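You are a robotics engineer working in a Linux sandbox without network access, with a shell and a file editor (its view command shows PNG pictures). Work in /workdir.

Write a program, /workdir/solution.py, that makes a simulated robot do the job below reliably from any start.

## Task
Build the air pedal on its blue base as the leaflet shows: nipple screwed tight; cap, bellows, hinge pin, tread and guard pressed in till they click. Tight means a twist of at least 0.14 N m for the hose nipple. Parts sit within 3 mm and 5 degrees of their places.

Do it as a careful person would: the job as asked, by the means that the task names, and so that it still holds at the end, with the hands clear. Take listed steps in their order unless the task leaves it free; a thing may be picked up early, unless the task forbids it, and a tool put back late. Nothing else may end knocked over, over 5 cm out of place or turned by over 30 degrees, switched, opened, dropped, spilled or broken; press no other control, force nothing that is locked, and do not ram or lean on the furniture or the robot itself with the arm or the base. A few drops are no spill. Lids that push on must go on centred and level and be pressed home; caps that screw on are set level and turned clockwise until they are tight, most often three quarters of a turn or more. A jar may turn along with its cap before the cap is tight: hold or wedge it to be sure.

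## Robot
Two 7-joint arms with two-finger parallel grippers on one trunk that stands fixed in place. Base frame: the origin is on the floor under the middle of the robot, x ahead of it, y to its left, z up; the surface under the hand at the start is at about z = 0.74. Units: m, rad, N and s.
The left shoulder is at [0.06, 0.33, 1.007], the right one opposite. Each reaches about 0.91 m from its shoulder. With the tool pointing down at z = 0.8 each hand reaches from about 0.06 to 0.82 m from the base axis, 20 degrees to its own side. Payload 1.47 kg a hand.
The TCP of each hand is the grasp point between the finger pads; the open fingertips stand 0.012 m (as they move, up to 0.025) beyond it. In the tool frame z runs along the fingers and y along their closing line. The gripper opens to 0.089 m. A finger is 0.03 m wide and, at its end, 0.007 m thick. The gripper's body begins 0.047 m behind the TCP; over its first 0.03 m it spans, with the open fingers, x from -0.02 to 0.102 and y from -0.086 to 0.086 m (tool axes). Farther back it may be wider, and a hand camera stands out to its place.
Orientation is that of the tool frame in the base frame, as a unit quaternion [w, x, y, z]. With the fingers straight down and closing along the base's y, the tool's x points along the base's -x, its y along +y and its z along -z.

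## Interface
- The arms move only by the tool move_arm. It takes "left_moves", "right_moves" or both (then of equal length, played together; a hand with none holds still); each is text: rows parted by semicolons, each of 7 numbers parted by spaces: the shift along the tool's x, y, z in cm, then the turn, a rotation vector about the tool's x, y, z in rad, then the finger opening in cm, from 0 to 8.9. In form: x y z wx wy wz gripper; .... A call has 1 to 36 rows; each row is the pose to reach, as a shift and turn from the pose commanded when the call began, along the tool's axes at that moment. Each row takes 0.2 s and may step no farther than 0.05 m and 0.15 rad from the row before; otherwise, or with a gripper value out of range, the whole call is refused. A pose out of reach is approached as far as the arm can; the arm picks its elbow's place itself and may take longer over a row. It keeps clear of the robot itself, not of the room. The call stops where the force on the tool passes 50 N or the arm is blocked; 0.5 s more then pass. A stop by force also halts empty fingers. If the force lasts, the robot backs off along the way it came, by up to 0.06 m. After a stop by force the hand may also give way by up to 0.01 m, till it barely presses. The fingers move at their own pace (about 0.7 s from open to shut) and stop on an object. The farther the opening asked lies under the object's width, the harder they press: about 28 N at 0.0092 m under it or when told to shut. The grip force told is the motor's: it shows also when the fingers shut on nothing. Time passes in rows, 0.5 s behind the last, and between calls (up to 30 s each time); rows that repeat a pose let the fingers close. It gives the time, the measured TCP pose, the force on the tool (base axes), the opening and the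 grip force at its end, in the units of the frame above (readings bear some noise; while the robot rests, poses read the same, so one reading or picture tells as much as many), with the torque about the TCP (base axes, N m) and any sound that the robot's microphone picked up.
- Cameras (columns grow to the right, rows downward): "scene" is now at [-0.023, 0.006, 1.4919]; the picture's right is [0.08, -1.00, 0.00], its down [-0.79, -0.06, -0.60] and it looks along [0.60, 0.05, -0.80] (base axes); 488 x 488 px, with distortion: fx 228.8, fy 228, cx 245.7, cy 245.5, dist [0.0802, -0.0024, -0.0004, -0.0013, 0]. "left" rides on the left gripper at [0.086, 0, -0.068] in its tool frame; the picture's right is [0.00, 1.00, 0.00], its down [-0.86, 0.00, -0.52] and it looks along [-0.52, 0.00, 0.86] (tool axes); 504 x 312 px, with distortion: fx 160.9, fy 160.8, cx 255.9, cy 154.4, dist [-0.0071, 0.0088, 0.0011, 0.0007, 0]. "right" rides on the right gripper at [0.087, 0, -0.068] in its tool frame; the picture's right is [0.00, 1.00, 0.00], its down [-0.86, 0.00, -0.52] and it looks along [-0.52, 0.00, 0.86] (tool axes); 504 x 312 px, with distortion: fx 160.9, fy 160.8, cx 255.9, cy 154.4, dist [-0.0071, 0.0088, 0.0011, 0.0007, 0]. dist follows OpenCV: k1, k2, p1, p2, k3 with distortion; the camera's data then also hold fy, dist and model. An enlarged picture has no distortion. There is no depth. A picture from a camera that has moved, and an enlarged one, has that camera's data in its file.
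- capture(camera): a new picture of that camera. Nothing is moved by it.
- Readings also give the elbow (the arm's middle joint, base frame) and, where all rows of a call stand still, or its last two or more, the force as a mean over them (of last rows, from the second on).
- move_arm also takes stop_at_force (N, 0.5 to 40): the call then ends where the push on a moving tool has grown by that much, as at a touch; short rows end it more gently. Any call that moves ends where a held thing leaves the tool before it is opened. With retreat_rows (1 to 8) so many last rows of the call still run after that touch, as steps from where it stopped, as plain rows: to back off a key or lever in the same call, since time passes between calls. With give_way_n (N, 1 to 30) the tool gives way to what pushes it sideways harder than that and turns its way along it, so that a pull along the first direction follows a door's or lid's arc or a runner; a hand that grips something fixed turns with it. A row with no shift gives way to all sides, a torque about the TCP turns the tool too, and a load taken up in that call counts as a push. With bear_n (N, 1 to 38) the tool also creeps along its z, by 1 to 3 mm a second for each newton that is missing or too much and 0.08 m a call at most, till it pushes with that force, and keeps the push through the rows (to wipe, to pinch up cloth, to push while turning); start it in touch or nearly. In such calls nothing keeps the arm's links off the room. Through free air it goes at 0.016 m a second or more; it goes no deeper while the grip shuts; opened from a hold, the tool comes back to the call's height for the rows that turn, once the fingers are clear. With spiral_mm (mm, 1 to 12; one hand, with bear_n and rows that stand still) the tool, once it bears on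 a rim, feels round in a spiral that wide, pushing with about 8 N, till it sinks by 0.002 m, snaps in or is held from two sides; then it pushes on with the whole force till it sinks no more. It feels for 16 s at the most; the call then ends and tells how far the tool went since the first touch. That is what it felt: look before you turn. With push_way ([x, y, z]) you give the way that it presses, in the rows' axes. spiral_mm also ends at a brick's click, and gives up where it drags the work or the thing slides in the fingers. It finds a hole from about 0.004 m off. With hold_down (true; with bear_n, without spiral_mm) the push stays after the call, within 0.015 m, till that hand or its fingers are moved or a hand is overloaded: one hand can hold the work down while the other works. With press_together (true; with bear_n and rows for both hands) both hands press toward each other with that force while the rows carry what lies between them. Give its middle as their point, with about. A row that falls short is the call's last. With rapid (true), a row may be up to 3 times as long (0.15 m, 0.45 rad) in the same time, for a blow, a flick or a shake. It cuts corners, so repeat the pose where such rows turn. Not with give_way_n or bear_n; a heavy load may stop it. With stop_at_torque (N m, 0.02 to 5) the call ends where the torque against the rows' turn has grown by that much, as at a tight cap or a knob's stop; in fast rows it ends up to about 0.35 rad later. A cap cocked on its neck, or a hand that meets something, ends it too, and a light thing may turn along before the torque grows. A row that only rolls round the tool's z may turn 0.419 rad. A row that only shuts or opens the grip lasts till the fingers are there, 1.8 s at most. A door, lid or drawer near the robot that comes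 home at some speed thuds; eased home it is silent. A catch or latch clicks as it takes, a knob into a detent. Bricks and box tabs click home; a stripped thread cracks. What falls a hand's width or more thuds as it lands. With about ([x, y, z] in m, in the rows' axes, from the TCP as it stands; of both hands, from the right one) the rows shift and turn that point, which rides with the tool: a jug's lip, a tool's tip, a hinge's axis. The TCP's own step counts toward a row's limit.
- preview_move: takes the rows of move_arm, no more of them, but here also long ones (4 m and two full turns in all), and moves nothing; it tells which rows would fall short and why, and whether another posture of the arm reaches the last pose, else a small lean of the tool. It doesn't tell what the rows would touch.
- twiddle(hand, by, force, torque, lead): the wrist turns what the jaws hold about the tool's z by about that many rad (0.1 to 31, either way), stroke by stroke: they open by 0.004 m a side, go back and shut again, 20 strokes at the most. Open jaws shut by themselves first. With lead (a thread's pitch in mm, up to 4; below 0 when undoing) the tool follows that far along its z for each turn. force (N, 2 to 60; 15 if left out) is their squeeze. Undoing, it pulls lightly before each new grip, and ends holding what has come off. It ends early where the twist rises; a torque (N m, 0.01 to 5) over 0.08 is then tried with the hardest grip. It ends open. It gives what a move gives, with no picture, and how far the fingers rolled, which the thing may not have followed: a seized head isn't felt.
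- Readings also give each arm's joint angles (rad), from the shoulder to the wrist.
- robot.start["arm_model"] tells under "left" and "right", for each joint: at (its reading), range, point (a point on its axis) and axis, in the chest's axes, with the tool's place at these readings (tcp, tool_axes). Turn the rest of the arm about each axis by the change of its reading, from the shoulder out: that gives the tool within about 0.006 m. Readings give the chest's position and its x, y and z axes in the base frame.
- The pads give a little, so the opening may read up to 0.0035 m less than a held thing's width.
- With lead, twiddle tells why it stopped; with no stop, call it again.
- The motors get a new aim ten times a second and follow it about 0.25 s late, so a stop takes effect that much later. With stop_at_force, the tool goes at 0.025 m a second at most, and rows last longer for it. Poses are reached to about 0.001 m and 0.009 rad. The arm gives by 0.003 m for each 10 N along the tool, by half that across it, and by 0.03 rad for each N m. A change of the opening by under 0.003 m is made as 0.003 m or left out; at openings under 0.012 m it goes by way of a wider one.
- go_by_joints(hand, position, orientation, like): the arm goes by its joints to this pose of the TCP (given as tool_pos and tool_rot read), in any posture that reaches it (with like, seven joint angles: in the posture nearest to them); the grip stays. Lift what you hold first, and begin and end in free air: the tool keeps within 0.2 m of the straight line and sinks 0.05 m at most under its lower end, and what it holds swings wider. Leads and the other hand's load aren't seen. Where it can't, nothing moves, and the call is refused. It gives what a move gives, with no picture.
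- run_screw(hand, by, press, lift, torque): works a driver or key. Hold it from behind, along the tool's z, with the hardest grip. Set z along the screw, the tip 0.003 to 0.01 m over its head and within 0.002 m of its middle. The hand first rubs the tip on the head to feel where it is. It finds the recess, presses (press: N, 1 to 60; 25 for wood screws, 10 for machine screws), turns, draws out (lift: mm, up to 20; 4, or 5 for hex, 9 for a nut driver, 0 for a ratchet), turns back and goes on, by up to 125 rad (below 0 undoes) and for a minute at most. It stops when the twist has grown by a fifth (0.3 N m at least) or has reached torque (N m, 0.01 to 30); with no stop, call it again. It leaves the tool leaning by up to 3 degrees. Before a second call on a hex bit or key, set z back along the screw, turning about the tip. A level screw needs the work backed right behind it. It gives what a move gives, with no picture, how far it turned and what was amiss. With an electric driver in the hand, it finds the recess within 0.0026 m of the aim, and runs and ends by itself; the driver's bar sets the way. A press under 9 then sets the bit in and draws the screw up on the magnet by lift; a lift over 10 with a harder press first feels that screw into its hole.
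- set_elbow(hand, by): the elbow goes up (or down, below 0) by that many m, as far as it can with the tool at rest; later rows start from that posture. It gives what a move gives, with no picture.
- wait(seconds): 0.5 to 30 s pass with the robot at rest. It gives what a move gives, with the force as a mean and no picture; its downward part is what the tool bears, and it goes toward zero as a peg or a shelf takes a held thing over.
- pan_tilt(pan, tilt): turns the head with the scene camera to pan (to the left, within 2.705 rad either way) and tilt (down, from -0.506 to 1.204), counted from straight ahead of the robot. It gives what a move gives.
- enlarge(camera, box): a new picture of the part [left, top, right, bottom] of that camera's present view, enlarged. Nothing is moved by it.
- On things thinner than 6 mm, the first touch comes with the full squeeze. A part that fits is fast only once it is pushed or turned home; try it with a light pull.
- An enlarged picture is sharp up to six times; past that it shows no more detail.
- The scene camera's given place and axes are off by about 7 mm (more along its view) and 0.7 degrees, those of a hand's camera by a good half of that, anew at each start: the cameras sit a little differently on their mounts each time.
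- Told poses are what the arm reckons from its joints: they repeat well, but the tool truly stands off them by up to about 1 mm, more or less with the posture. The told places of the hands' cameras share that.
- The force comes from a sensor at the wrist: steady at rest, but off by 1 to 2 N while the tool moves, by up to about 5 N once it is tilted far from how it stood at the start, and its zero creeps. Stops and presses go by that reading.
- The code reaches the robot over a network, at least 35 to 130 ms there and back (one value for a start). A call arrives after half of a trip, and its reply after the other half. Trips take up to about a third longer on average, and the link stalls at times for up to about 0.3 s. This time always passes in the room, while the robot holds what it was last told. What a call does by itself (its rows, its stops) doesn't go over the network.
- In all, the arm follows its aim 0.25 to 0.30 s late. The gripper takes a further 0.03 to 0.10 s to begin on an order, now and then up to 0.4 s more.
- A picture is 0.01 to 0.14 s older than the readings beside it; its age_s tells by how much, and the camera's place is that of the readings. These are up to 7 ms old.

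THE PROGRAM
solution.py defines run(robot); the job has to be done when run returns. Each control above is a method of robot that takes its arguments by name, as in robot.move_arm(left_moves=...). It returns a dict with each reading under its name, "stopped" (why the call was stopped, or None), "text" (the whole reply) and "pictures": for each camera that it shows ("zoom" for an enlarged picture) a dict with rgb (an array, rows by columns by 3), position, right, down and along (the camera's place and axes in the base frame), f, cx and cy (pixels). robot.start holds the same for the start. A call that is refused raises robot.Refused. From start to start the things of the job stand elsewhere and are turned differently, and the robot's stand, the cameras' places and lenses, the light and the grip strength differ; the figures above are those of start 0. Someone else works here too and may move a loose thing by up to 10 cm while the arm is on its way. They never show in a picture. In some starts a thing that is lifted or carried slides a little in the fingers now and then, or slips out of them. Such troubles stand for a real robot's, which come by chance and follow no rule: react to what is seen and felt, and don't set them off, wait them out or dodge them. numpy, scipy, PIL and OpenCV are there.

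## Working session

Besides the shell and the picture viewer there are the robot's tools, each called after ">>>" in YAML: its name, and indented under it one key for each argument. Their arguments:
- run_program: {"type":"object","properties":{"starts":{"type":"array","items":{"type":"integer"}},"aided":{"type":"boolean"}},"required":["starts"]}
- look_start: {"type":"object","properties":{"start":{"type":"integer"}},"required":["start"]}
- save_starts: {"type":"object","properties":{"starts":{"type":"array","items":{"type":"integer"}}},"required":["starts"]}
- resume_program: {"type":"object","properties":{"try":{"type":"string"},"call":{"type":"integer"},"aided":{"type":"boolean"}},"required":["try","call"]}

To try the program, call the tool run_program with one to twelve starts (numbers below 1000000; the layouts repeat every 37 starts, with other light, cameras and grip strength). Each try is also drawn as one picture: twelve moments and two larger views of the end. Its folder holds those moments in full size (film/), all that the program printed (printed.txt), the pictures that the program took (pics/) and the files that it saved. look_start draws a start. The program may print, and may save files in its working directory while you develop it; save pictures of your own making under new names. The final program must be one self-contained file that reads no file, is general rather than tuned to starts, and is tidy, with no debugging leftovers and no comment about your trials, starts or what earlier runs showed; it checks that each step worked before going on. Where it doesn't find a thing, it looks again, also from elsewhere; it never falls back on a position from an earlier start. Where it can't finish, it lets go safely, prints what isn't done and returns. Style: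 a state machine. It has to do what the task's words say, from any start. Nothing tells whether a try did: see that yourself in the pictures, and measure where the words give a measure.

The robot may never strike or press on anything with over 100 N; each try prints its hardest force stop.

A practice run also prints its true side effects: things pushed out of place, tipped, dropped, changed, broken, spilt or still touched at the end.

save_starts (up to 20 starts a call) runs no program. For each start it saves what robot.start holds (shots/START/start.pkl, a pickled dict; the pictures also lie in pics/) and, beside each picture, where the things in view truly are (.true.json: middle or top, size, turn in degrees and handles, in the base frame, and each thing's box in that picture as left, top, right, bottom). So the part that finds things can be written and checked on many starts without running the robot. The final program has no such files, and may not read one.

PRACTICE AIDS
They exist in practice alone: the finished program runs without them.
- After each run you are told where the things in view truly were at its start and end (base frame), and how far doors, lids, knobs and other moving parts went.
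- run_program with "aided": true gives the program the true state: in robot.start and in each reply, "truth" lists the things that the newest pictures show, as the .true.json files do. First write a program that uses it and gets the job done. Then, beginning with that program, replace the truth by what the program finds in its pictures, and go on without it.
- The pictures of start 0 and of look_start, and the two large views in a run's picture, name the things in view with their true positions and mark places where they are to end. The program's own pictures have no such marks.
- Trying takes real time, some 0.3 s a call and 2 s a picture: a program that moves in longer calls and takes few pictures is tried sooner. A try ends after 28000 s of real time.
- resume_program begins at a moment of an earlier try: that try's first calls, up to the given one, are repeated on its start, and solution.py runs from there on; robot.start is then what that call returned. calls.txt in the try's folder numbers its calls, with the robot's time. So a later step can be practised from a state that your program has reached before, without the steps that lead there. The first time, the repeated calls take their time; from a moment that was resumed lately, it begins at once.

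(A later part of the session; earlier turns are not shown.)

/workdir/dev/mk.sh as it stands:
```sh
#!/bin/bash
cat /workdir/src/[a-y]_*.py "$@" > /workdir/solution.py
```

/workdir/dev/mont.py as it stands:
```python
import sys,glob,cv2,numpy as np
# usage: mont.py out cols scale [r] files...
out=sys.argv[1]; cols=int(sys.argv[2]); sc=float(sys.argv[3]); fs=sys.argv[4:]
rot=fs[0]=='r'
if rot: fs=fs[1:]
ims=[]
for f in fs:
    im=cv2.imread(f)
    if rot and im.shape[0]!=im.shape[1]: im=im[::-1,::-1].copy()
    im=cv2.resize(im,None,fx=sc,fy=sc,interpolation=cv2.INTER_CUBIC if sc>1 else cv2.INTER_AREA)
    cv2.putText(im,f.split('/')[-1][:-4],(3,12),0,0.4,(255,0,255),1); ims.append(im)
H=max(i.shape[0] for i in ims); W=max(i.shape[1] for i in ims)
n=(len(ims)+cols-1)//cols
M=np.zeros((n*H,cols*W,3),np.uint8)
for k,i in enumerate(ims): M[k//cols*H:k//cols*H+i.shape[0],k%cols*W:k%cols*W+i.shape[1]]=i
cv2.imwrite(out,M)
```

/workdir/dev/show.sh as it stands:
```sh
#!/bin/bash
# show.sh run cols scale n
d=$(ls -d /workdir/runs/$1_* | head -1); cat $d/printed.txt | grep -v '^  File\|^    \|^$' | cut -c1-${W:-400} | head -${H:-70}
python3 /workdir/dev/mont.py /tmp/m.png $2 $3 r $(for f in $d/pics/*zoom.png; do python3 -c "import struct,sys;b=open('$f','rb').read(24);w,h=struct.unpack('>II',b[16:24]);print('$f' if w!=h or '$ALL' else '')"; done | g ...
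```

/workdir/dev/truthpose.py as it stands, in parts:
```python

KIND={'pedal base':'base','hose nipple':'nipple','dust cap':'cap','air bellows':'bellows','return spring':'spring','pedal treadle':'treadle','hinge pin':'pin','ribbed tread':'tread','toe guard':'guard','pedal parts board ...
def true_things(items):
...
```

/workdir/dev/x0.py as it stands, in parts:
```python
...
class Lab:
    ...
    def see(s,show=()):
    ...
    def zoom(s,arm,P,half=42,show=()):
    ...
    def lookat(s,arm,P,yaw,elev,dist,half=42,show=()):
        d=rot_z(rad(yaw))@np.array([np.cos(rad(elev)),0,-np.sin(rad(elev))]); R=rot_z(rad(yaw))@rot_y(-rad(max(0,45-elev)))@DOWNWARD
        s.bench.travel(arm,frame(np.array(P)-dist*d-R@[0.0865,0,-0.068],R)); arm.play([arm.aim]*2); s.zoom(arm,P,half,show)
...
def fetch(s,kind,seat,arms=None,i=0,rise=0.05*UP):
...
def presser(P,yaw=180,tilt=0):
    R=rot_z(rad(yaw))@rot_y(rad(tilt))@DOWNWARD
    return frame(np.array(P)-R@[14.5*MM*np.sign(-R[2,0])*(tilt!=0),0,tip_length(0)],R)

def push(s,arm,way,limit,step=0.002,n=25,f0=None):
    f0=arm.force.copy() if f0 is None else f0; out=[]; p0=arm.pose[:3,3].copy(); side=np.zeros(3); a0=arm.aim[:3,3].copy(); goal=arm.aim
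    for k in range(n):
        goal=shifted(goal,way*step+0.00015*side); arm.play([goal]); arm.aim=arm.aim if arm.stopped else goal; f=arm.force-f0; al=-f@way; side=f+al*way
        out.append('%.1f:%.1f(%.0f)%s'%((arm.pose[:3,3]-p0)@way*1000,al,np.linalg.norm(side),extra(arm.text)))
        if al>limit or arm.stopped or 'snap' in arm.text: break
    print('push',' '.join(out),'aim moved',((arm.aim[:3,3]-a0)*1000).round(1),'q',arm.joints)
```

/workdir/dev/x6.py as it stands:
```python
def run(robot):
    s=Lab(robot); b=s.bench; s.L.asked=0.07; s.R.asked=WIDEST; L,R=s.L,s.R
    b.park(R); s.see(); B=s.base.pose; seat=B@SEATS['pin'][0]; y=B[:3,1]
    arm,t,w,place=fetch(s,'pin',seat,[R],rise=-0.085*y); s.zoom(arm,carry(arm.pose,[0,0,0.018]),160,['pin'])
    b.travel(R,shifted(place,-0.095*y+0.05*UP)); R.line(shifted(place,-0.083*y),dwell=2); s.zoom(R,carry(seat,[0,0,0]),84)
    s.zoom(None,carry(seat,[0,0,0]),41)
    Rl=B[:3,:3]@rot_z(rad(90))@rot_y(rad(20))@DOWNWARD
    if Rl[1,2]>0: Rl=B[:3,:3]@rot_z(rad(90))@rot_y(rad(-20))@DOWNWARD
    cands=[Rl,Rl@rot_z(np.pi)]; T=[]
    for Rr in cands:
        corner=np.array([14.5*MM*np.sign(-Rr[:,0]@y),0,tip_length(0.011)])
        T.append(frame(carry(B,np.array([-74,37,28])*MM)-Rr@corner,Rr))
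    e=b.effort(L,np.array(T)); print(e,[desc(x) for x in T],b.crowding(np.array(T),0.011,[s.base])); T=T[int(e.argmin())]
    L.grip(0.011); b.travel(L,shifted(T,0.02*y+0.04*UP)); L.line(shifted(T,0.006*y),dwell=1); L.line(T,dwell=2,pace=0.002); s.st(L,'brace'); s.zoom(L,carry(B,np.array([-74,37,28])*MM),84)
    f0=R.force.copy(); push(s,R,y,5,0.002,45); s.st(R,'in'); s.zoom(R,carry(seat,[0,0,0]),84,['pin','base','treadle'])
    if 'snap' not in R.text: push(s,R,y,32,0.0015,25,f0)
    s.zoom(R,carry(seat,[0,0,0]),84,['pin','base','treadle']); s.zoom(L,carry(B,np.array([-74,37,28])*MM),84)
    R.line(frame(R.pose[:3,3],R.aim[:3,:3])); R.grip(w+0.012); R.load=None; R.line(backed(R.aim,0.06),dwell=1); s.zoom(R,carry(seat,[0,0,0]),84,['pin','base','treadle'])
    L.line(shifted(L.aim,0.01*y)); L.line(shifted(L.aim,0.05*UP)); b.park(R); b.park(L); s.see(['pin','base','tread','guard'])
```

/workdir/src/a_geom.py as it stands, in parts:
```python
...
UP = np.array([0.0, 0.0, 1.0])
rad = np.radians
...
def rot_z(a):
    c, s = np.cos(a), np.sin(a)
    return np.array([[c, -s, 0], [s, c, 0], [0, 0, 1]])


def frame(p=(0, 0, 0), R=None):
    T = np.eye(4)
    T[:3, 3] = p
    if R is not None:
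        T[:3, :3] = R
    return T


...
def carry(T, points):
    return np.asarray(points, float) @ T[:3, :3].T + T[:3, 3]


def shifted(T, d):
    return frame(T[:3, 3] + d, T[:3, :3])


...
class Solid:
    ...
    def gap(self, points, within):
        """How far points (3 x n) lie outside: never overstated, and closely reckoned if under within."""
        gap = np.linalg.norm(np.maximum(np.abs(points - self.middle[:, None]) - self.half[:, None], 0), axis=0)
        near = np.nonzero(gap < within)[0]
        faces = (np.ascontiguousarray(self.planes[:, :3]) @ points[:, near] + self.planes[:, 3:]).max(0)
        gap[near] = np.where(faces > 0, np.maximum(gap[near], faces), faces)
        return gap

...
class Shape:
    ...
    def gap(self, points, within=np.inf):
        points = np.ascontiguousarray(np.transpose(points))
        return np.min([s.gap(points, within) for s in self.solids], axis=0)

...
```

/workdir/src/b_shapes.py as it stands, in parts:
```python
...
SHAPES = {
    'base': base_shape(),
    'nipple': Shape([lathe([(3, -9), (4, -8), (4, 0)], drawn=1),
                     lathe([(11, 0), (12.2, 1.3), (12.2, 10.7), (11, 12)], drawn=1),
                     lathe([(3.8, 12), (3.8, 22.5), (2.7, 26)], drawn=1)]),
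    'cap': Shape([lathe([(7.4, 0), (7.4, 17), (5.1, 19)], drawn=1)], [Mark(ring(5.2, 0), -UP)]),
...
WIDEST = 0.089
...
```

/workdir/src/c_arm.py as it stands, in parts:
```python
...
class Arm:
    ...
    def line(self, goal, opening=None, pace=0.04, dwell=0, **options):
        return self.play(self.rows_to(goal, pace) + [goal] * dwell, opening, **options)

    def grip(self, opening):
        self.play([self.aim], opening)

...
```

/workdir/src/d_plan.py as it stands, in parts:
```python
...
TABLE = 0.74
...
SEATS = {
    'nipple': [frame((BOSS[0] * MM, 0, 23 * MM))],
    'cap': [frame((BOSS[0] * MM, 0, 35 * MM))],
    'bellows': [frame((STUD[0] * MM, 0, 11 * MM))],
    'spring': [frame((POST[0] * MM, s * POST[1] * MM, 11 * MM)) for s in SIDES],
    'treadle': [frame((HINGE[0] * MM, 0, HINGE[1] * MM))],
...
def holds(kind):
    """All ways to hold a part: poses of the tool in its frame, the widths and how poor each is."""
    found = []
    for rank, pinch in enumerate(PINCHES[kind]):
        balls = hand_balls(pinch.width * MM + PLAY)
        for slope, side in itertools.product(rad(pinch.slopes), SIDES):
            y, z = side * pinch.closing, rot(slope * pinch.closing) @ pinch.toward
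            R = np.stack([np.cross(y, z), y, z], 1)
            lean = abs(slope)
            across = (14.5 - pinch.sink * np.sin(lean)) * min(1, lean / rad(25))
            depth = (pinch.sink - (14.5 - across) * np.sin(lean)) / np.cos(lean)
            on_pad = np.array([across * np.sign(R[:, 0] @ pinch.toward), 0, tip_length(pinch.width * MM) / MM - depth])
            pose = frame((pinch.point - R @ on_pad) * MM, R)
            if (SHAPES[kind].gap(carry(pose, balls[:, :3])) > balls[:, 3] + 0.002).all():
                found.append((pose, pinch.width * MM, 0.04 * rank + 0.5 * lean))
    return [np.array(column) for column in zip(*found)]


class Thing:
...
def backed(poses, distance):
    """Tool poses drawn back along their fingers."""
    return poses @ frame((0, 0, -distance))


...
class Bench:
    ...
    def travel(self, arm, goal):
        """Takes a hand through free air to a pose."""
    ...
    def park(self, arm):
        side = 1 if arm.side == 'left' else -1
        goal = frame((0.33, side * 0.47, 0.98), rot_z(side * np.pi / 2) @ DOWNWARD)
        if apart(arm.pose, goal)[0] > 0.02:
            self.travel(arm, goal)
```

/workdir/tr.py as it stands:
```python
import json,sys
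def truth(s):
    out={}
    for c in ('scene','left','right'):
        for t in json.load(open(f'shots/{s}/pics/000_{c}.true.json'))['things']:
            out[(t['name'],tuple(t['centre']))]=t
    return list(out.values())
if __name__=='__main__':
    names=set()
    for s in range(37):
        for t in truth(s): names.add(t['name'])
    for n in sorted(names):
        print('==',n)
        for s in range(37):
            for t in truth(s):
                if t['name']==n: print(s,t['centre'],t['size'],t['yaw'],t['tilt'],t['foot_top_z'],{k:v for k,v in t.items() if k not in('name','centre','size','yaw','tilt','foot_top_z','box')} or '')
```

```bash
cd /workdir; python3 - <<'E'
from tr import truth
for s in range(37):
    t=truth(s); g=lambda n:[(x['centre'][:2],int(x['yaw'])) for x in t if x['name']==n][:1]
    print(s,g('pedal base'),g('pedal parts board'),g('hinge pin'),g('toe guard'))
s=open('src/d_plan.py').read()
s=s.replace("            if (SHAPES[kind].gap(","            if kind == 'pin' and R[2, 0] < 0:\n                continue\n            if (SHAPES[kind].gap(")
open('src/d_plan.py','w').write(s)
s=open('dev/x6.py').read()
s=s.replace("    s.zoom(None,carry(seat,[0,0,0]),41)\n","")
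open('dev/x6.py','w').write(s)
E
bash dev/mk.sh dev/truthpose.py dev/x0.py dev/x6.py
```

```text
0 [([0.594, 0.0], -90)] [([0.54, -0.23], -51)] [([0.51, -0.241], -40)] [([0.661, 0.289], -36)]
1 [([0.594, 0.05], -90)] [([0.609, -0.142], -113)] [([0.586, -0.12], -98)] [([0.71, 0.373], -175)]
2 [([0.694, -0.05], -90)] [] [([0.735, -0.201], -73)] [([0.84, 0.204], 44)]
3 [([0.644, 0.1], -90)] [([0.683, -0.132], -82)] [([0.651, -0.126], -71)] [([0.769, 0.434], 101)]
4 [([0.644, -0.1], -90)] [([0.721, -0.29], -88)] [([0.69, -0.279], -78)] [([0.75, 0.158], -165)]
5 [([0.594, -0.05], -90)] [([0.626, -0.292], -80)] [([0.594, -0.287], -69)] [([0.689, 0.242], -151)]
6 [([0.644, -0.05], -90)] [] [([0.699, -0.285], -59)] [([0.671, 0.273], -9)]
7 [([0.594, -0.05], -90)] [([0.66, -0.277], -89)] [([0.629, -0.267], -79)] [([0.719, 0.246], -80)]
8 [([0.694, 0.05], -90)] [] [([0.708, -0.163], -76)] [([0.777, 0.293], -111)]
9 [([0.594, 0.0], -90)] [([0.664, -0.188], -80)] [([0.632, -0.182], -70)] [([0.43, 0.041], -100)]
10 [([0.694, -0.05], -90)] [([0.758, -0.281], -92)] [([0.729, -0.269], -81)] [([0.458, 0.01], -163)]
11 [] [] [([0.675, -0.154], -79)] [([0.739, 0.354], -116)]
12 [([0.644, 0.0], -90)] [([0.674, -0.243], -92)] [([0.644, -0.231], -78)] [([0.733, 0.254], -100)]
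13 [([0.594, -0.05], -90)] [] [([0.658, -0.244], -100)] [([0.76, 0.245], -53)]
14 [([0.594, -0.05], -90)] [([0.606, -0.233], -95)] [([0.577, -0.22], -84)] [([0.708, 0.236], -92)]
15 [([0.594, -0.05], -90)] [([0.671, -0.3], -67)] [([0.639, -0.302], -56)] [([0.706, 0.288], 179)]
16 [([0.644, 0.05], -90)] [([0.692, -0.155], -78)] [([0.66, -0.151], -67)] [([0.75, 0.242], 82)]
17 [([0.594, 0.05], -90)] [([0.689, -0.172], -91)] [([0.659, -0.16], -81)] [([0.698, 0.369], -174)]
18 [] [] [([0.755, -0.131], -85)] [([0.513, 0.188], -69)]
19 [([0.644, 0.05], -90)] [([0.694, -0.148], -78)] [([0.662, -0.143], -67)] [([0.824, 0.326], -20)]
20 [([0.694, 0.1], -90)] [([0.758, -0.153], -100)] [([0.73, -0.137], -89)] [([0.795, 0.404], -80)]
21 [([0.594, -0.1], -90)] [([0.621, -0.312], -80)] [([0.59, -0.306], -70)] [([0.658, 0.194], -58)]
22 [([0.594, 0.05], -90)] [([0.669, -0.133], -82)] [([0.638, -0.126], -72)] [([0.747, 0.377], -100)]
23 [([0.594, -0.05], -90)] [([0.602, -0.246], -80)] [([0.57, -0.24], -69)] [([0.746, 0.24], 142)]
24 [([0.644, -0.05], -90)] [([0.731, -0.267], -85)] [([0.7, -0.258], -75)] [([0.738, 0.241], 12)]
25 [] [] [([0.634, -0.183], -63)] [([0.793, 0.269], 152)]
26 [([0.594, -0.05], -90)] [([0.67, -0.267], -80)] [([0.638, -0.261], -69)] [([0.765, 0.261], -173)]
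27 [([0.594, -0.05], -90)] [([0.651, -0.27], -85)] [([0.62, -0.262], -74)] [([0.698, 0.205], -50)]
28 [([0.594, 0.1], -90)] [([0.642, -0.118], -91)] [([0.612, -0.106], -81)] [([0.503, 0.447], -28)]
29 [([0.594, -0.05], -90)] [([0.691, -0.297], -80)] [([0.659, -0.291], -69)] [([0.673, 0.259], -25)]
30 [] [] [([0.684, -0.24], -48)] [([0.764, 0.215], -10)]
31 [([0.694, 0.0], -90)] [] [([0.696, -0.152], -90)] [([0.784, 0.277], -75)]
32 [([0.644, -0.05], -90)] [([0.714, -0.304], -85)] [([0.683, -0.296], -75)] [([0.738, 0.217], -67)]
33 [([0.594, 0.05], -90)] [([0.645, -0.129], -76)] [([0.613, -0.125], -87)] [([0.682, 0.335], 133)]
34 [([0.594, 0.0], -90)] [([0.585, -0.187], -114)] [([0.562, -0.165], -104)] [([0.707, 0.21], 19)]
35 [([0.644, 0.05], -90)] [([0.739, -0.176], -112)] [([0.715, -0.155], -101)] [([0.726, 0.325], -129)]
36 [([0.594, 0.05], -90)] [([0.648, -0.212], -87)] [([0.618, -0.202], -77)] [([0.851, 0.293], 54)]
```

>>> resume_program:
  try: "026_start0"
  call: 291
  aided: true

```text
start 0: the program crashed; ended at 425 s after 91 calls; force stops 0; side effects: none; picture: runs/028_start0/film.png
truly, at the start (base frame, m): return spring middle [0.729, 0.003, 0.755], turned -79.0 degrees; return spring middle [0.673, -0.165, 0.755], turned -70.0 degrees; pedal treadle middle [0.663, 0.154, 0.753], turned 91.0 degrees; hose nipple middle [0.471, -0.1, 0.752], turned -156.0 degrees; dust cap middle [0.429, -0.05, 0.747], turned -69.0 degrees; air bellows middle [0.416, 0.058, 0.755], turned -24.0 degrees; hinge pin middle [0.51, -0.241, 0.757], turned -40.0 degrees; ribbed tread middle [0.389, 0.177, 0.746], turned 147.0 degrees; toe guard middle [0.661, 0.289, 0.765], turned -36.0 degrees; tread rest middle [0.54, 0.235, 0.748], turned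 -90.0 degrees; pedal base middle [0.594, 0.0, 0.763], turned -90.0 degrees; pedal parts board middle [0.54, -0.23, 0.75], turned -51.0 degrees; shaft cap middle [0.532, 0.464, 0.756], turned -90.0 degrees
truly, at the end (base frame, m): pedal treadle middle [0.571, 0.007, 0.772], turned -90.0 degrees; hose nipple middle [0.673, 0.006, 0.772], turned 109.0 degrees; dust cap middle [0.673, 0.006, 0.785], turned -138.0 degrees; hinge pin middle [0.52, 0.0, 0.772], turned 180.0 degrees; ribbed tread middle [0.389, 0.177, 0.746], turned 147.0 degrees; toe guard middle [0.661, 0.289, 0.765], turned -36.0 degrees; belt pulley middle [0.403, 0.505, 0.749], turned -90.0 degrees; carbon brush middle [0.47, 0.541, 0.756], turned -95.0 degrees; cooling fan middle [0.405, 0.6, 0.746], turned -90.0 degrees; bearing board middle [0.5, 0.545, 0.75], turned -90.0 degrees; shaft cap middle [0.532, 0.464, 0.756], turned -90.0 degrees; carbon brush middle [0.47, 0.614, 0.756], turned -85.0 degrees; shaft collar middle [0.532, 0.518, 0.756], turned -90.0 degrees; ball bearing middle [0.532, 0.572, 0.759], turned -90.0 degrees; green spade terminal middle [0.509, -0.586, 0.743], turned -180.0 degrees; ball bearing middle [0.532, 0.626, 0.759], turned -90.0 degrees
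:1.1(0) 18.2:0.5(0) 19.6:0.5(0) 22.0:0.7(0) 24.3:0.4(0) 25.4:0.1(0) 27.6:0.1(0) 29.7:0.3(0) 31.8:0.5(1) 33.9:0.4(0) 35.9:0.1(1) 38.2:0.0(0) 39.6:0.0(0) 41.8:0.3(1) 44.0:0.7(1) 46.4:0.5(0) 47.4:0.2(0) 49.6:0.1(0) 51.8:0.0(0) 53.8:-0.2(0) 56.0:0.1(0) 57.8:0.0(1) 60.2:0.2(0) 61.9:0.4(0) 64.1:0.5(1) 65.8:0.3(0) 67.9:0.4(0) 69.9:0.4(1) 72.0:0.2(0) 74.1:0.1(0) 75.7:1.3(1) 77.4:2.5(0) 78.1:4.2(1) 79.2:5.8(2) aim moved [-0.9 82.  -0.1] q [ 0.314  0.463  0.222  1.981 -0.136  0.71   2.166]
in r: pos [ 0.5211 -0.0619  0.7907] err [ 0.  -2.7 -0.4] F [-1.3 -5.4  2. ] open 0.0159 [' 27.7']  | 
  TRUE treadle [0.57, 0.003, 0.772] yaw -89.0 tilt 0 [0.759, 0.785]
  TRUE pin [0.52, -0.007, 0.772] yaw 147.0 tilt 90 [0.764, 0.781]
  TRUE base [0.593, 0.003, 0.763] yaw -89.0 tilt 0 [0.74, 0.787]
push 0.0:7.7(1) 0.1:11.0(4) 0.1:12.3(3) 0.5:14.2(3) 1.3:13.7(1) 1.7:15.1(3) 2.6:16.2(4) 3.4:17.3(3) 3.9:17.5(3) 5.3:18.4(2) 5.5:18.9(2) 6.6:20.5(3) 6.9:21.8(3) 8.0:22.6(2) 9.0:23.3(2) 9.8:25.0(4) 10.0:24.9(1) 11.4:25.6(2)heard: snap aim moved [-5.8 26.9  3.9] q [ 0.33   0.478  0.223  1.957 -0.113  0.728  2.187]
  TRUE treadle [0.571, 0.01, 0.772] yaw -92.0 tilt 0 [0.759, 0.785]
  TRUE pin [0.519, 0.004, 0.772] yaw 178.0 tilt 90 [0.764, 0.78]
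  TRUE base [0.594, 0.008, 0.763] yaw -92.0 tilt 0 [0.74, 0.787]
  TRUE treadle [0.571, 0.007, 0.772] yaw -90.0 tilt 0 [0.759, 0.785]
  TRUE pin [0.52, 0.0, 0.772] yaw -180.0 tilt 90 [0.764, 0.78]
  TRUE base [0.594, 0.007, 0.763] yaw -90.0 tilt 0 [0.74, 0.787]
  TRUE pin [0.52, 0.0, 0.772] yaw 180.0 tilt 90 [0.762, 0.781]
  TRUE tread [0.389, 0.177, 0.746] yaw 147.0 tilt 0 [0.74, 0.753]
  TRUE guard [0.661, 0.289, 0.765] yaw -36.0 tilt 90 [0.74, 0.79]
Traceback (most recent call last):
  File "solution.py", line 992, in run
    L.line(shifted(L.aim,0.01*y)); L.line(shifted(L.aim,0.05*UP)); b.park(R); b.park(L); s.see(['pin','base','tread','guard'])
                                                                                         ~~~~~^^^^^^^^^^^^^^^^^^^^^^^^^^^^^^^^
  File "solution.py", line 911, in see
    if t.kind in show: print('  TRUE',t.kind,t.raw['centre'],'yaw',t.raw['yaw'],'tilt',t.raw['tilt'],t.raw['foot_top_z'])
                                             ^^^^^
AttributeError: 'Thing' object has no attribute 'raw'
```

```bash
cd /workdir; W=900 H=12 bash dev/show.sh 028 4 0.75 8; tail -3 runs/028_start0/calls.txt
```

```text
plan pin right 2 0.0937602182495235 tilt   0 yaw  140 camv | tilt   0 yaw   91 camv
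down r: pos [ 0.5511 -0.2752  0.7759] err [ 0.5 -0.1 -0.3] F [0.2 0.1 0.7] open 0.0337 [' 0.1']  | 
grip r: pos [ 0.5508 -0.2752  0.7763] err [ 0.2 -0.1  0.1] F [ 0.1 -0.1  1.4] open 0.0159 [' 28.4']  | 
lift r: pos [ 0.5502 -0.2753  0.8362] err [-0.4 -0.2  0. ] F [ 0.2  0.1 -0.1] open 0.0159 [' 27.8']  | 
  TRUE pin [0.508, -0.241, 0.817] yaw -87.0 tilt 90 [0.809, 0.825]
[0.0153 0.0153] ['tilt  20 yaw   91 cam^', 'tilt  20 yaw  -88 camv'] [0.0759 0.0759]
brace l: pos [0.5176 0.0607 0.7867] err [-0.2 -0.2  0.3] F [-0.1 -0.1  0.5] open 0.0104 [' 0.0']  | 
push 2.2:0.3(1) 4.1:0.5(1) 6.4:0.4(0) 8.2:0.5(1) 9.8:0.7(1) 12.1:0.6(1) 14.1:0.7(0) 15.4:1.1(0) 18.2:0.5(0) 19.6:0.5(0) 22.0:0.7(0) 24.3:0.4(0) 25.4:0.1(0) 27.6:0.1(0) 29.7:0.3(0) 31.8:0.5(1) 33.9:0.4(0) 35.9:0.1(1) 38.2:0.0(0) 39.6:0.0(0) 41.8:0.3(1) 44.0:0.7(1) 46.4:0.5(0) 47.4:0.2(0) 49.6:0.1(0) 51.8:0.0(0) 53.8:-0.2(0) 56.0:0.1(0) 57.8:0.0(1) 60.2:0.2(0) 61.9:0.4(0) 64.1:0.5(1) 65.8:0.3(0) 67.9:0.4(0) 69.9:0.4(1) 72.0:0.2(0) 74.1:0.1(0) 75.7:1.3(1) 77.4:2.5(0) 78.1:4.2(1) 79.2:5.8(2) aim moved [-0.9 82.  -0.1] q [ 0.314  0.463  0.222  1.981 -0.136  0.71   2.166]
in r: pos [ 0.5211 -0.0619  0.7907] err [ 0.  -2.7 -0.4] F [-1.3 -5.4  2. ] open 0.0159 [' 27.7']  | 
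  TRUE treadle [0.57, 0.003, 0.772] yaw -89.0 tilt 0 [0.759, 0.785]
  TRUE pin [0.52, -0.007, 0.772] yaw 147.0 tilt 90 [0.764, 0.781]
  TRUE base [0.593, 0.003, 0.763] yaw -89.0 tilt 0 [0.74, 0.787]
380 423.1 s go_by_joints
381 425.0 s go_by_joints
382 425.1 s enlarge
```

View /tmp/m.png

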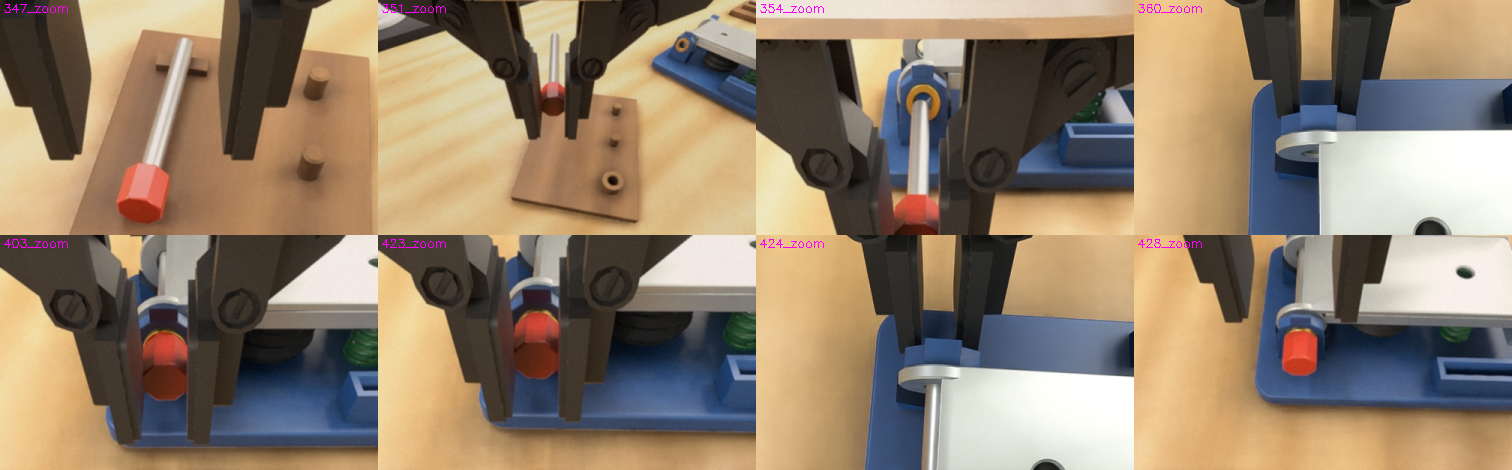

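```bash
cd /workdir; cat > dev/x7.py <<'E'
def run(robot):
    s=Lab(robot); b=s.bench; s.L.asked=0.011; s.R.asked=0.028; L,R=s.L,s.R
    b.things=[Thing('base',frame((0.594,0.007,TABLE),rot_z(rad(0.2)))),Thing('bellows',frame((0.565,0.007,0.751)))]
    s.see(); B=s.base.pose; seat=B@SEATS['tread'][0]
    arm,t,w,place=fetch(s,'tread',shifted(seat,0.003*UP)); place=shifted(place,-0.003*UP); s.zoom(arm,carry(arm.pose,[0,0,0.018]),140,['tread'])
    other=s.arms[arm is s.L]
    b.travel(arm,shifted(place,0.06*UP)); arm.line(shifted(place,0.014*UP),dwell=2); s.zoom(arm,carry(seat,[0,0,0.01]),130,['tread'])
    try: s.lookat(other,carry(seat,[0,0,0.015]),90 if other is R else -90,8,0.27,50)
    except Setback as e: print(e)
    push(s,arm,-UP,6,0.001,22); s.zoom(arm,carry(seat,[0,0,0.01]),130,['tread','treadle']); s.zoom(other,carry(seat,[0,0,0.01]),50)
    arm.grip(w+0.014); arm.load=None; arm.line(backed(arm.aim,0.04),dwell=1); s.zoom(arm,carry(seat,[0,0,0.01]),130,['tread','treadle']); s.zoom(other,carry(seat,[0,0,0.01]),50)
    arm.grip(0.012); T=frame(carry(seat,[0,0,0.02])-arm.aim[:3,:3]@[0,0,0.025],arm.aim[:3,:3]); arm.line(T,dwell=1)
    push(s,arm,-UP,36,0.002,30); s.zoom(other,carry(seat,[0,0,0.01]),50,['tread','treadle']); arm.line(shifted(T,0.03*UP),dwell=1); s.zoom(other,carry(seat,[0,0,0.01]),50,['tread','treadle'])
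    b.park(other); b.park(arm); s.see()
    seat=B@SEATS['guard'][0]
    arm,t,w,place=fetch(s,'guard',seat,rise=0.06*UP); s.zoom(arm,carry(arm.pose,[0,0,0.018]),240,['guard'])
    b.travel(arm,shifted(place,0.08*UP)); arm.line(shifted(place,0.022*UP),dwell=2); s.zoom(arm,carry(seat,[0,0,0.02]),160,['guard'])
E
bash dev/mk.sh dev/truthpose.py dev/x0.py dev/x7.py
```

```text
(no output)
```

>>> resume_program:
  try: "028_start0"
  call: 382
  aided: true

```text
start 0: the program ran to its end; ended at 497 s after 70 calls; force stops 0; side effects: fp guard is still touched; picture: runs/029_start0/film.png
truly, at the start (base frame, m): return spring middle [0.729, 0.003, 0.755], turned -79.0 degrees; return spring middle [0.673, -0.165, 0.755], turned -70.0 degrees; pedal treadle middle [0.663, 0.154, 0.753], turned 91.0 degrees; hose nipple middle [0.471, -0.1, 0.752], turned -156.0 degrees; dust cap middle [0.429, -0.05, 0.747], turned -69.0 degrees; air bellows middle [0.416, 0.058, 0.755], turned -24.0 degrees; hinge pin middle [0.51, -0.241, 0.757], turned -40.0 degrees; ribbed tread middle [0.389, 0.177, 0.746], turned 147.0 degrees; toe guard middle [0.661, 0.289, 0.765], turned -36.0 degrees; tread rest middle [0.54, 0.235, 0.748], turned -90.0 degrees; pedal base middle [0.594, 0.0, 0.763], turned -90.0 degrees; pedal parts board middle [0.54, -0.23, 0.75], turned -51.0 degrees; shaft cap middle [0.532, 0.464, 0.756], turned -90.0 degrees
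truly, at the end (base frame, m): pedal treadle middle [0.571, 0.007, 0.772], turned -90.0 degrees; hinge pin middle [0.52, 0.0, 0.772], turned 179.0 degrees; ribbed tread middle [0.577, 0.007, 0.787], turned -90.0 degrees; toe guard middle [0.62, 0.007, 0.82], turned 90.0 degrees; pedal base middle [0.594, 0.007, 0.763], turned -90.0 degrees; pedal parts board middle [0.54, -0.23, 0.75], turned -51.0 degrees; leaflet middle [0.871, 0.022, 0.873], turned -89.0 degrees; tread rest middle [0.54, 0.235, 0.748], turned -90.0 degrees; green spade terminal middle [0.509, -0.586, 0.743], turned -180.0 degrees; green motor wire middle [0.576, -0.509, 0.748]; black spade terminal middle [0.549, -0.586, 0.743], turned -180.0 degrees; black motor wire middle [0.598, -0.525, 0.75]; white spade terminal middle [0.589, -0.586, 0.743], turned -180.0 degrees; white motor wire middle [0.619, -0.54, 0.753]; bench motor cord middle [0.751, -0.409, 0.753]
plan tread left 1 0.35266501939050005 tilt   0 yaw   57 camv | tilt   0 yaw -179 camv
down l: pos [0.3888 0.1771 0.7658] err [-0.2  0.1  0.4] F [-0.2 -0.2 -0.4] open 0.0655 [' 0.1']  | 
grip l: pos [0.3886 0.1772 0.7659] err [-0.4  0.2  0.5] F [-0.7  0.1  0.2] open 0.0448 [' 22.2']  | 
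lift l: pos [0.3891 0.177  0.8262] err [0.1 0.  0.8] F [-0.6 -0.1 -0.8] open 0.0448 [' 23.0']  | 
  TRUE tread [0.389, 0.177, 0.807] yaw 147.0 tilt 0 [0.8, 0.813]
  TRUE tread [0.576, 0.008, 0.802] yaw -90.0 tilt 1 [0.795, 0.808]
push 1.2:0.2(0) 2.2:0.1(0) 3.1:-0.2(0) 3.1:0.1(0) 4.4:0.4(0) 5.6:0.2(0) 6.9:0.1(0) 8.1:0.2(0) 8.0:0.1(0) 9.1:0.0(0) 10.7:0.3(0) 11.5:0.3(1) 12.8:0.0(1) 13.5:2.8(0) 13.5:4.6(1) 13.6:6.4(2) aim moved [  0.4  -0.2 -16. ] q [ 0.557  0.649  0.003  1.6   -0.003  0.892  0.56 ]
  TRUE treadle [0.571, 0.007, 0.772] yaw -90.0 tilt 0 [0.759, 0.785]
  TRUE tread [0.577, 0.007, 0.788] yaw -90.0 tilt 0 [0.782, 0.795]
  TRUE treadle [0.571, 0.007, 0.772] yaw -90.0 tilt 0 [0.759, 0.785]
  TRUE tread [0.577, 0.007, 0.788] yaw -90.0 tilt 0 [0.782, 0.795]
push 2.0:0.0(0) 3.3:0.2(0) 5.3:0.5(0) 5.6:2.8(0) 5.7:5.1(2) 5.8:7.8(2) 5.9:10.6(3) 6.0:13.5(4) 6.0:15.8(5) 6.1:18.9(6) 6.2:20.9(6) 7.0:21.8(4)heard: snap aim moved [ -3.3   2.5 -24. ] q [ 0.553  0.623  0.005  1.614 -0.005  0.892  0.56 ]
  TRUE treadle [0.571, 0.007, 0.772] yaw -90.0 tilt 0 [0.759, 0.785]
  TRUE tread [0.577, 0.007, 0.787] yaw -90.0 tilt 0 [0.781, 0.794]
  TRUE treadle [0.571, 0.007, 0.772] yaw -90.0 tilt 0 [0.759, 0.785]
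  TRUE tread [0.577, 0.007, 0.787] yaw -90.0 tilt 0 [0.781, 0.794]
plan guard left 10 0.833131428956579 tilt  46 yaw   54 camv | tilt  44 yaw -179 cam^
down l: pos [0.6139 0.3047 0.7948] err [ 0.6 -0.3  0.4] F [-1.1  1.6 -0.2] open 0.0211 [' 0.0']  | 
grip l: pos [0.6138 0.3052 0.7947] err [0.5 0.2 0.3] F [-0.9  2.2 -0.2] open 0.0033 [' 25.1']  | 
lift l: pos [0.6131 0.3046 0.8551] err [-0.2 -0.4  0.7] F [-1.1  1.4 -1.6] open 0.0030 [' 25.6']  | 
  TRUE guard [0.66, 0.289, 0.825] yaw -36.0 tilt 90 [0.8, 0.85]
  TRUE guard [0.62, 0.007, 0.82] yaw 90.0 tilt 0 [0.773, 0.868]
```

```bash
cd /workdir; H=0 bash dev/show.sh 029 4 0.75 13; tail -3 runs/029_start0/calls.txt
```

```text
450 495.5 s go_by_joints
451 496.9 s move_arm
452 496.9 s enlarge
```

View /tmp/m.png

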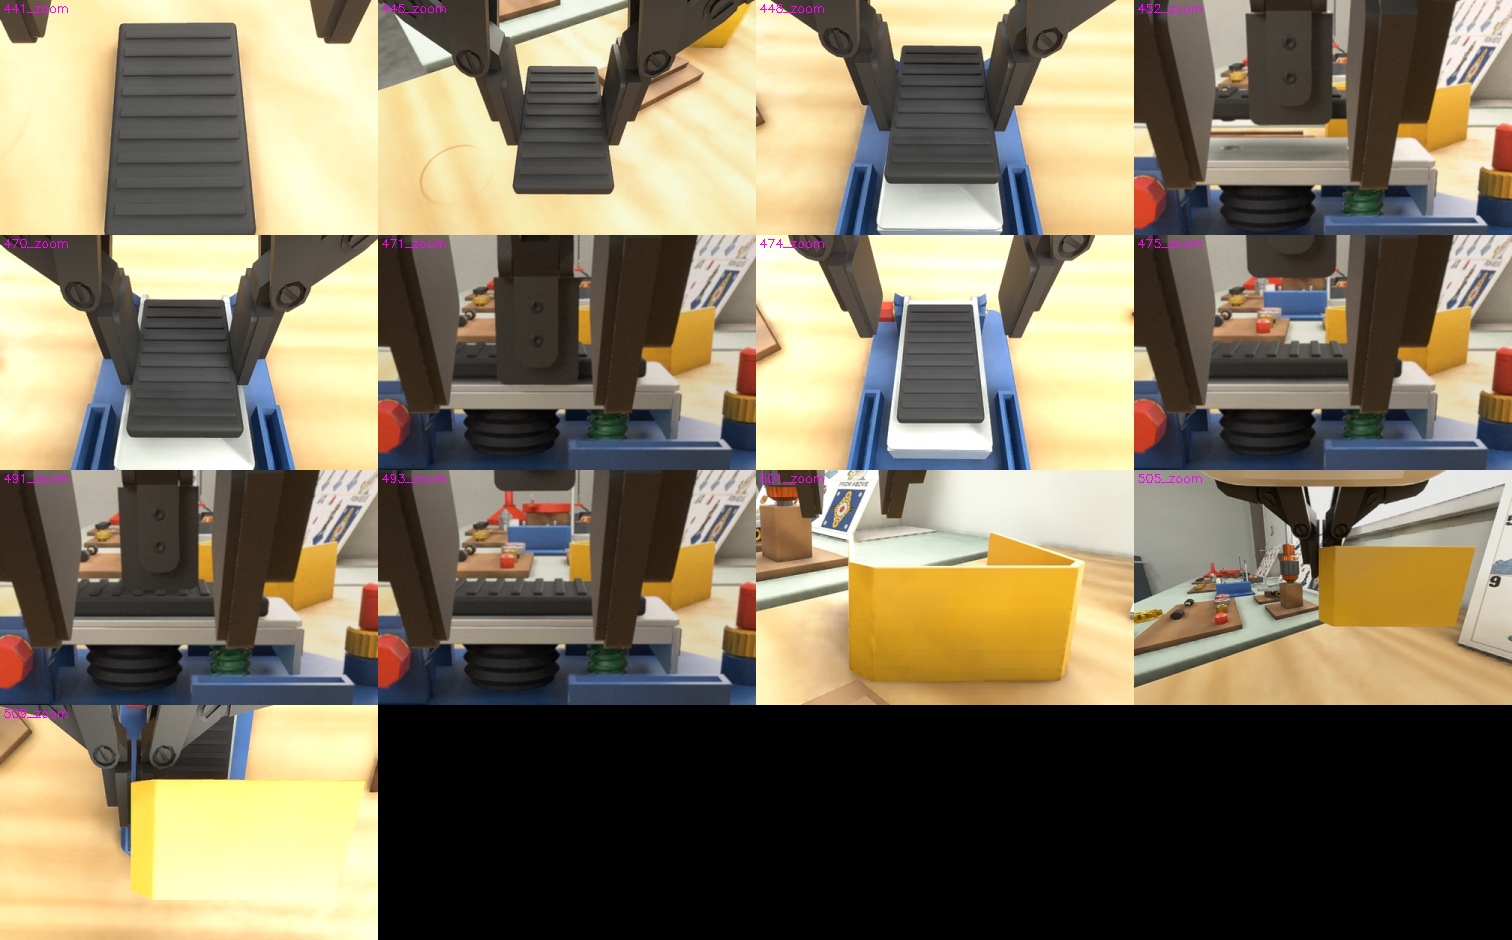

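```bash
cd /workdir; cat > dev/x8.py <<'E'
def run(robot):
    s=Lab(robot); b=s.bench; s.L.asked=0.0; s.R.asked=0.028; L,R=s.L,s.R; arm=L; other=R
    b.things=[Thing('base',frame((0.594,0.007,TABLE),rot_z(rad(0.2)))),Thing('bellows',frame((0.565,0.007,0.751)))]
    s.see(); B=s.base.pose; seat=B@SEATS['guard'][0]; R.grip(WIDEST)
    s.robot.enlarge(camera='scene',box=[215,185,297,267])
    try: s.lookat(other,carry(seat,[0,0,0.03]),70,20,0.27,84)
    except Setback as e: print(e)
    push(s,arm,-UP,5,0.0015,22); s.zoom(other,carry(seat,[0,0,0.03]),84,['guard'])
    arm.grip(0.016); arm.line(backed(arm.aim,0.05),dwell=1); s.zoom(other,carry(seat,[0,0,0.03]),84,['guard'])
    T=presser(carry(seat,[0,0,0.103]),-45); b.travel(arm,shifted(T,0.02*UP)); arm.line(T,0.012,dwell=1)
    push(s,arm,-UP,38,0.002,30); s.zoom(other,carry(seat,[0,0,0.03]),84,['guard']); arm.line(shifted(T,0.03*UP),dwell=1); s.zoom(other,carry(seat,[0,0,0.03]),84,['guard','base'])
    s.see(); b.park(other); b.park(arm); s.robot.enlarge(camera='scene',box=[215,185,297,267])
E
bash dev/mk.sh dev/truthpose.py dev/x0.py dev/x8.py
```

```text
(no output)
```

>>> resume_program:
  try: "029_start0"
  call: 452
  aided: true

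```text
start 0: the program crashed; ended at 522 s after 28 calls; force stops 0; side effects: none; picture: runs/030_start0/film.png
truly, at the start (base frame, m): return spring middle [0.729, 0.003, 0.755], turned -79.0 degrees; return spring middle [0.673, -0.165, 0.755], turned -70.0 degrees; pedal treadle middle [0.663, 0.154, 0.753], turned 91.0 degrees; hose nipple middle [0.471, -0.1, 0.752], turned -156.0 degrees; dust cap middle [0.429, -0.05, 0.747], turned -69.0 degrees; air bellows middle [0.416, 0.058, 0.755], turned -24.0 degrees; hinge pin middle [0.51, -0.241, 0.757], turned -40.0 degrees; ribbed tread middle [0.389, 0.177, 0.746], turned 147.0 degrees; toe guard middle [0.661, 0.289, 0.765], turned -36.0 degrees; tread rest middle [0.54, 0.235, 0.748], turned -90.0 degrees; pedal base middle [0.594, 0.0, 0.763], turned -90.0 degrees; pedal parts board middle [0.54, -0.23, 0.75], turned -51.0 degrees; shaft cap middle [0.532, 0.464, 0.756], turned -90.0 degrees
truly, at the end (base frame, m): return spring middle [0.608, 0.019, 0.766], turned -12.0 degrees; return spring middle [0.608, -0.007, 0.766], turned -93.0 degrees; pedal treadle middle [0.571, 0.007, 0.772], turned -90.0 degrees; hose nipple middle [0.673, 0.006, 0.772], turned 109.0 degrees; dust cap middle [0.673, 0.006, 0.785], turned -138.0 degrees; air bellows middle [0.565, 0.007, 0.766], turned -115.0 degrees; hinge pin middle [0.52, 0.0, 0.772], turned 180.0 degrees; ribbed tread middle [0.577, 0.007, 0.787], turned -90.0 degrees; toe guard middle [0.62, 0.007, 0.8], turned 90.0 degrees; pedal base middle [0.594, 0.007, 0.763], turned -90.0 degrees; pedal parts board middle [0.54, -0.23, 0.75], turned -51.0 degrees; tread rest middle [0.54, 0.235, 0.748], turned -90.0 degrees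; leaflet middle [0.871, 0.022, 0.873], turned -89.0 degrees; green motor wire middle [0.576, -0.509, 0.748]; black motor wire middle [0.598, -0.525, 0.75]; white motor wire middle [0.619, -0.54, 0.753]
push 1.3:0.0(0) 2.5:0.0(0) 4.2:-0.1(0) 5.4:0.3(0) 6.8:0.1(0) 8.6:0.0(0) 10.0:-0.1(0) 11.3:0.2(1) 12.0:2.0(1) 13.3:3.4(2) 13.4:4.8(3) 18.3:-0.5(1) 19.0:0.2(1) 20.4:0.0(0) 20.9:2.4(1) 21.1:4.6(1) 21.3:7.7(3) aim moved [ -1.1  -0.2 -25.5] q [ 0.852  0.59  -0.213  1.864 -1.367  0.368  1.946]
  TRUE guard [0.62, 0.006, 0.8] yaw 90.0 tilt 1 [0.752, 0.848]
  TRUE guard [0.62, 0.007, 0.8] yaw 90.0 tilt 0 [0.752, 0.847]
Traceback (most recent call last):
  File "solution.py", line 984, in run
    T=presser(carry(seat,[0,0,0.103]),-45); b.travel(arm,shifted(T,0.02*UP)); arm.line(T,0.012,dwell=1)
                                            ~~~~~~~~^^^^^^^^^^^^^^^^^^^^^^^^
  File "solution.py", line 856, in travel
    raise Setback('the %s arm has no free way' % arm.side)
<run_path>.Setback: the left arm has no free way
```

```bash
cd /workdir; ALL=1 H=0 bash dev/show.sh 030 5 0.6 10
```

```text
(no output)
```

View /tmp/m.png

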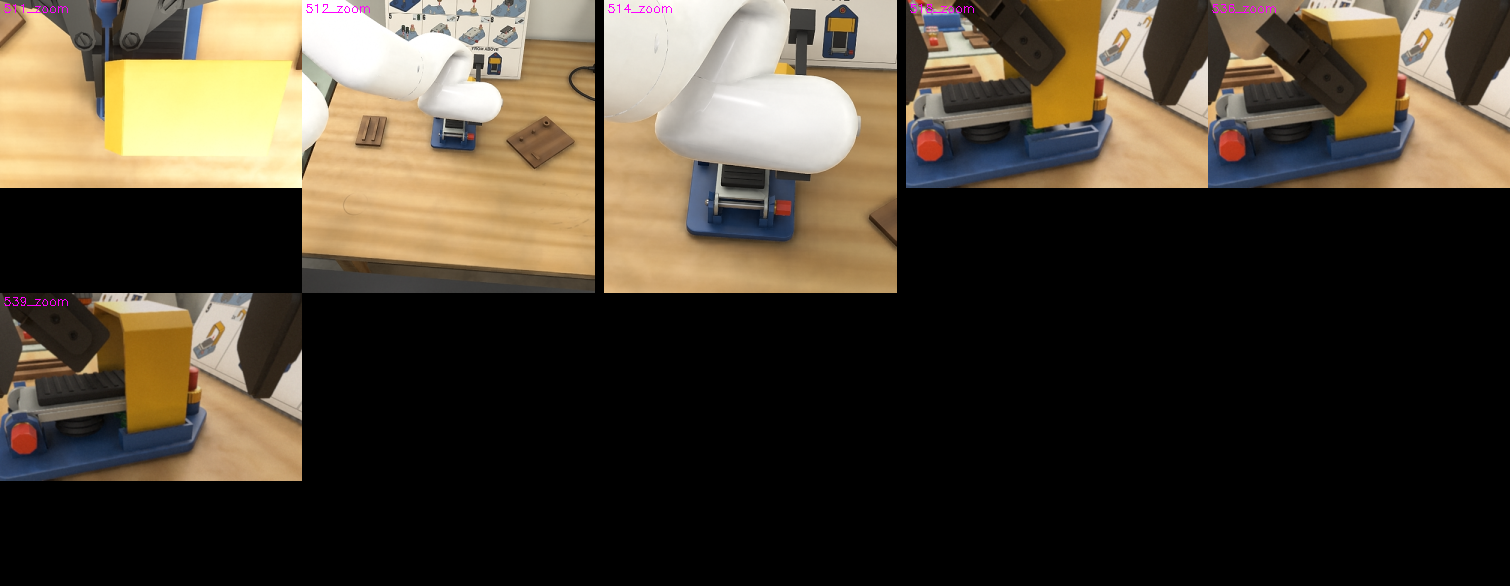

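```bash
cd /workdir; tail -2 runs/030_start0/calls.txt; cat > dev/x9.py <<'E'
def run(robot):
    s=Lab(robot); b=s.bench; s.L.asked=0.016; s.R.asked=WIDEST; L,R=s.L,s.R; arm=L; other=R
    seat=frame((0.62,0.007,0.751)); b.things=[Thing('base',frame((0.594,0.007,TABLE),rot_z(rad(0.2)))),Thing('guard',seat)]
    arm.line(backed(arm.aim,0.04)); arm.line(shifted(arm.aim,0.05*UP))
    T=presser(carry(seat,[0,0,0.103]),-45); b.travel(arm,shifted(T,0.03*UP)); arm.line(T,0.012,dwell=1)
    push(s,arm,-UP,38,0.002,30); s.zoom(other,carry(seat,[0,0,0.03]),84,['guard']); arm.line(shifted(T,0.03*UP),dwell=1); s.zoom(other,carry(seat,[0,0,0.03]),84,['guard','base'])
    b.park(other); b.park(arm); s.robot.enlarge(camera='scene',box=[215,185,297,267])
E
bash dev/mk.sh dev/truthpose.py dev/x0.py dev/x9.py
```

```text
479 522.0 s move_arm
480 522.0 s enlarge
```

>>> resume_program:
  try: "030_start0"
  call: 480
  aided: true

```text
start 0: the program ran to its end; ended at 552 s after 25 calls; force stops 0; side effects: none; picture: runs/031_start0/film.png
truly, at the start (base frame, m): return spring middle [0.729, 0.003, 0.755], turned -79.0 degrees; return spring middle [0.673, -0.165, 0.755], turned -70.0 degrees; pedal treadle middle [0.663, 0.154, 0.753], turned 91.0 degrees; hose nipple middle [0.471, -0.1, 0.752], turned -156.0 degrees; dust cap middle [0.429, -0.05, 0.747], turned -69.0 degrees; air bellows middle [0.416, 0.058, 0.755], turned -24.0 degrees; hinge pin middle [0.51, -0.241, 0.757], turned -40.0 degrees; ribbed tread middle [0.389, 0.177, 0.746], turned 147.0 degrees; toe guard middle [0.661, 0.289, 0.765], turned -36.0 degrees; tread rest middle [0.54, 0.235, 0.748], turned -90.0 degrees; pedal base middle [0.594, 0.0, 0.763], turned -90.0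 degrees; pedal parts board middle [0.54, -0.23, 0.75], turned -51.0 degrees; shaft cap middle [0.532, 0.464, 0.756], turned -90.0 degrees
truly, at the end (base frame, m): pedal treadle middle [0.571, 0.007, 0.772], turned -90.0 degrees; hose nipple middle [0.673, 0.006, 0.772], turned 109.0 degrees; hinge pin middle [0.52, 0.0, 0.772], turned 180.0 degrees; ribbed tread middle [0.577, 0.007, 0.787], turned -90.0 degrees; toe guard middle [0.62, 0.006, 0.799], turned 90.0 degrees; belt pulley middle [0.403, 0.505, 0.749], turned -90.0 degrees; carbon brush middle [0.47, 0.541, 0.756], turned -95.0 degrees; cooling fan middle [0.405, 0.6, 0.746], turned -90.0 degrees; bearing board middle [0.5, 0.545, 0.75], turned -90.0 degrees; shaft cap middle [0.532, 0.464, 0.756], turned -90.0 degrees; carbon brush middle [0.47, 0.614, 0.756], turned -85.0 degrees; shaft collar middle [0.532, 0.518, 0.756], turned -90.0 degrees; ball bearing middle [0.532, 0.572, 0.759], turned -90.0 degrees; green spade terminal middle [0.509, -0.586, 0.743], turned -180.0 degrees; ball bearing middle [0.532, 0.626, 0.759], turned -90.0 degrees; green motor wire middle [0.576, -0.509, 0.748]
push 1.0:-0.1(0) 3.2:0.1(0) 4.5:0.0(0) 4.7:2.9(0) 4.8:5.2(1) 5.1:8.4(3) 5.1:9.1(2) 5.2:11.5(3) 5.2:13.6(2) 5.3:16.4(3) 5.3:18.4(2) 5.4:21.0(3) 6.3:22.8(6)heard: snap aim moved [ -2.4   1.4 -26. ] q [ 0.539  0.693 -0.024  1.339  0.017  1.1    2.868]
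  TRUE guard [0.62, 0.006, 0.799] yaw 90.0 tilt 0 [0.751, 0.846]
  TRUE guard [0.62, 0.006, 0.799] yaw 90.0 tilt 0 [0.751, 0.846]
  TRUE base [0.594, 0.007, 0.763] yaw -90.0 tilt 0 [0.74, 0.787]
```

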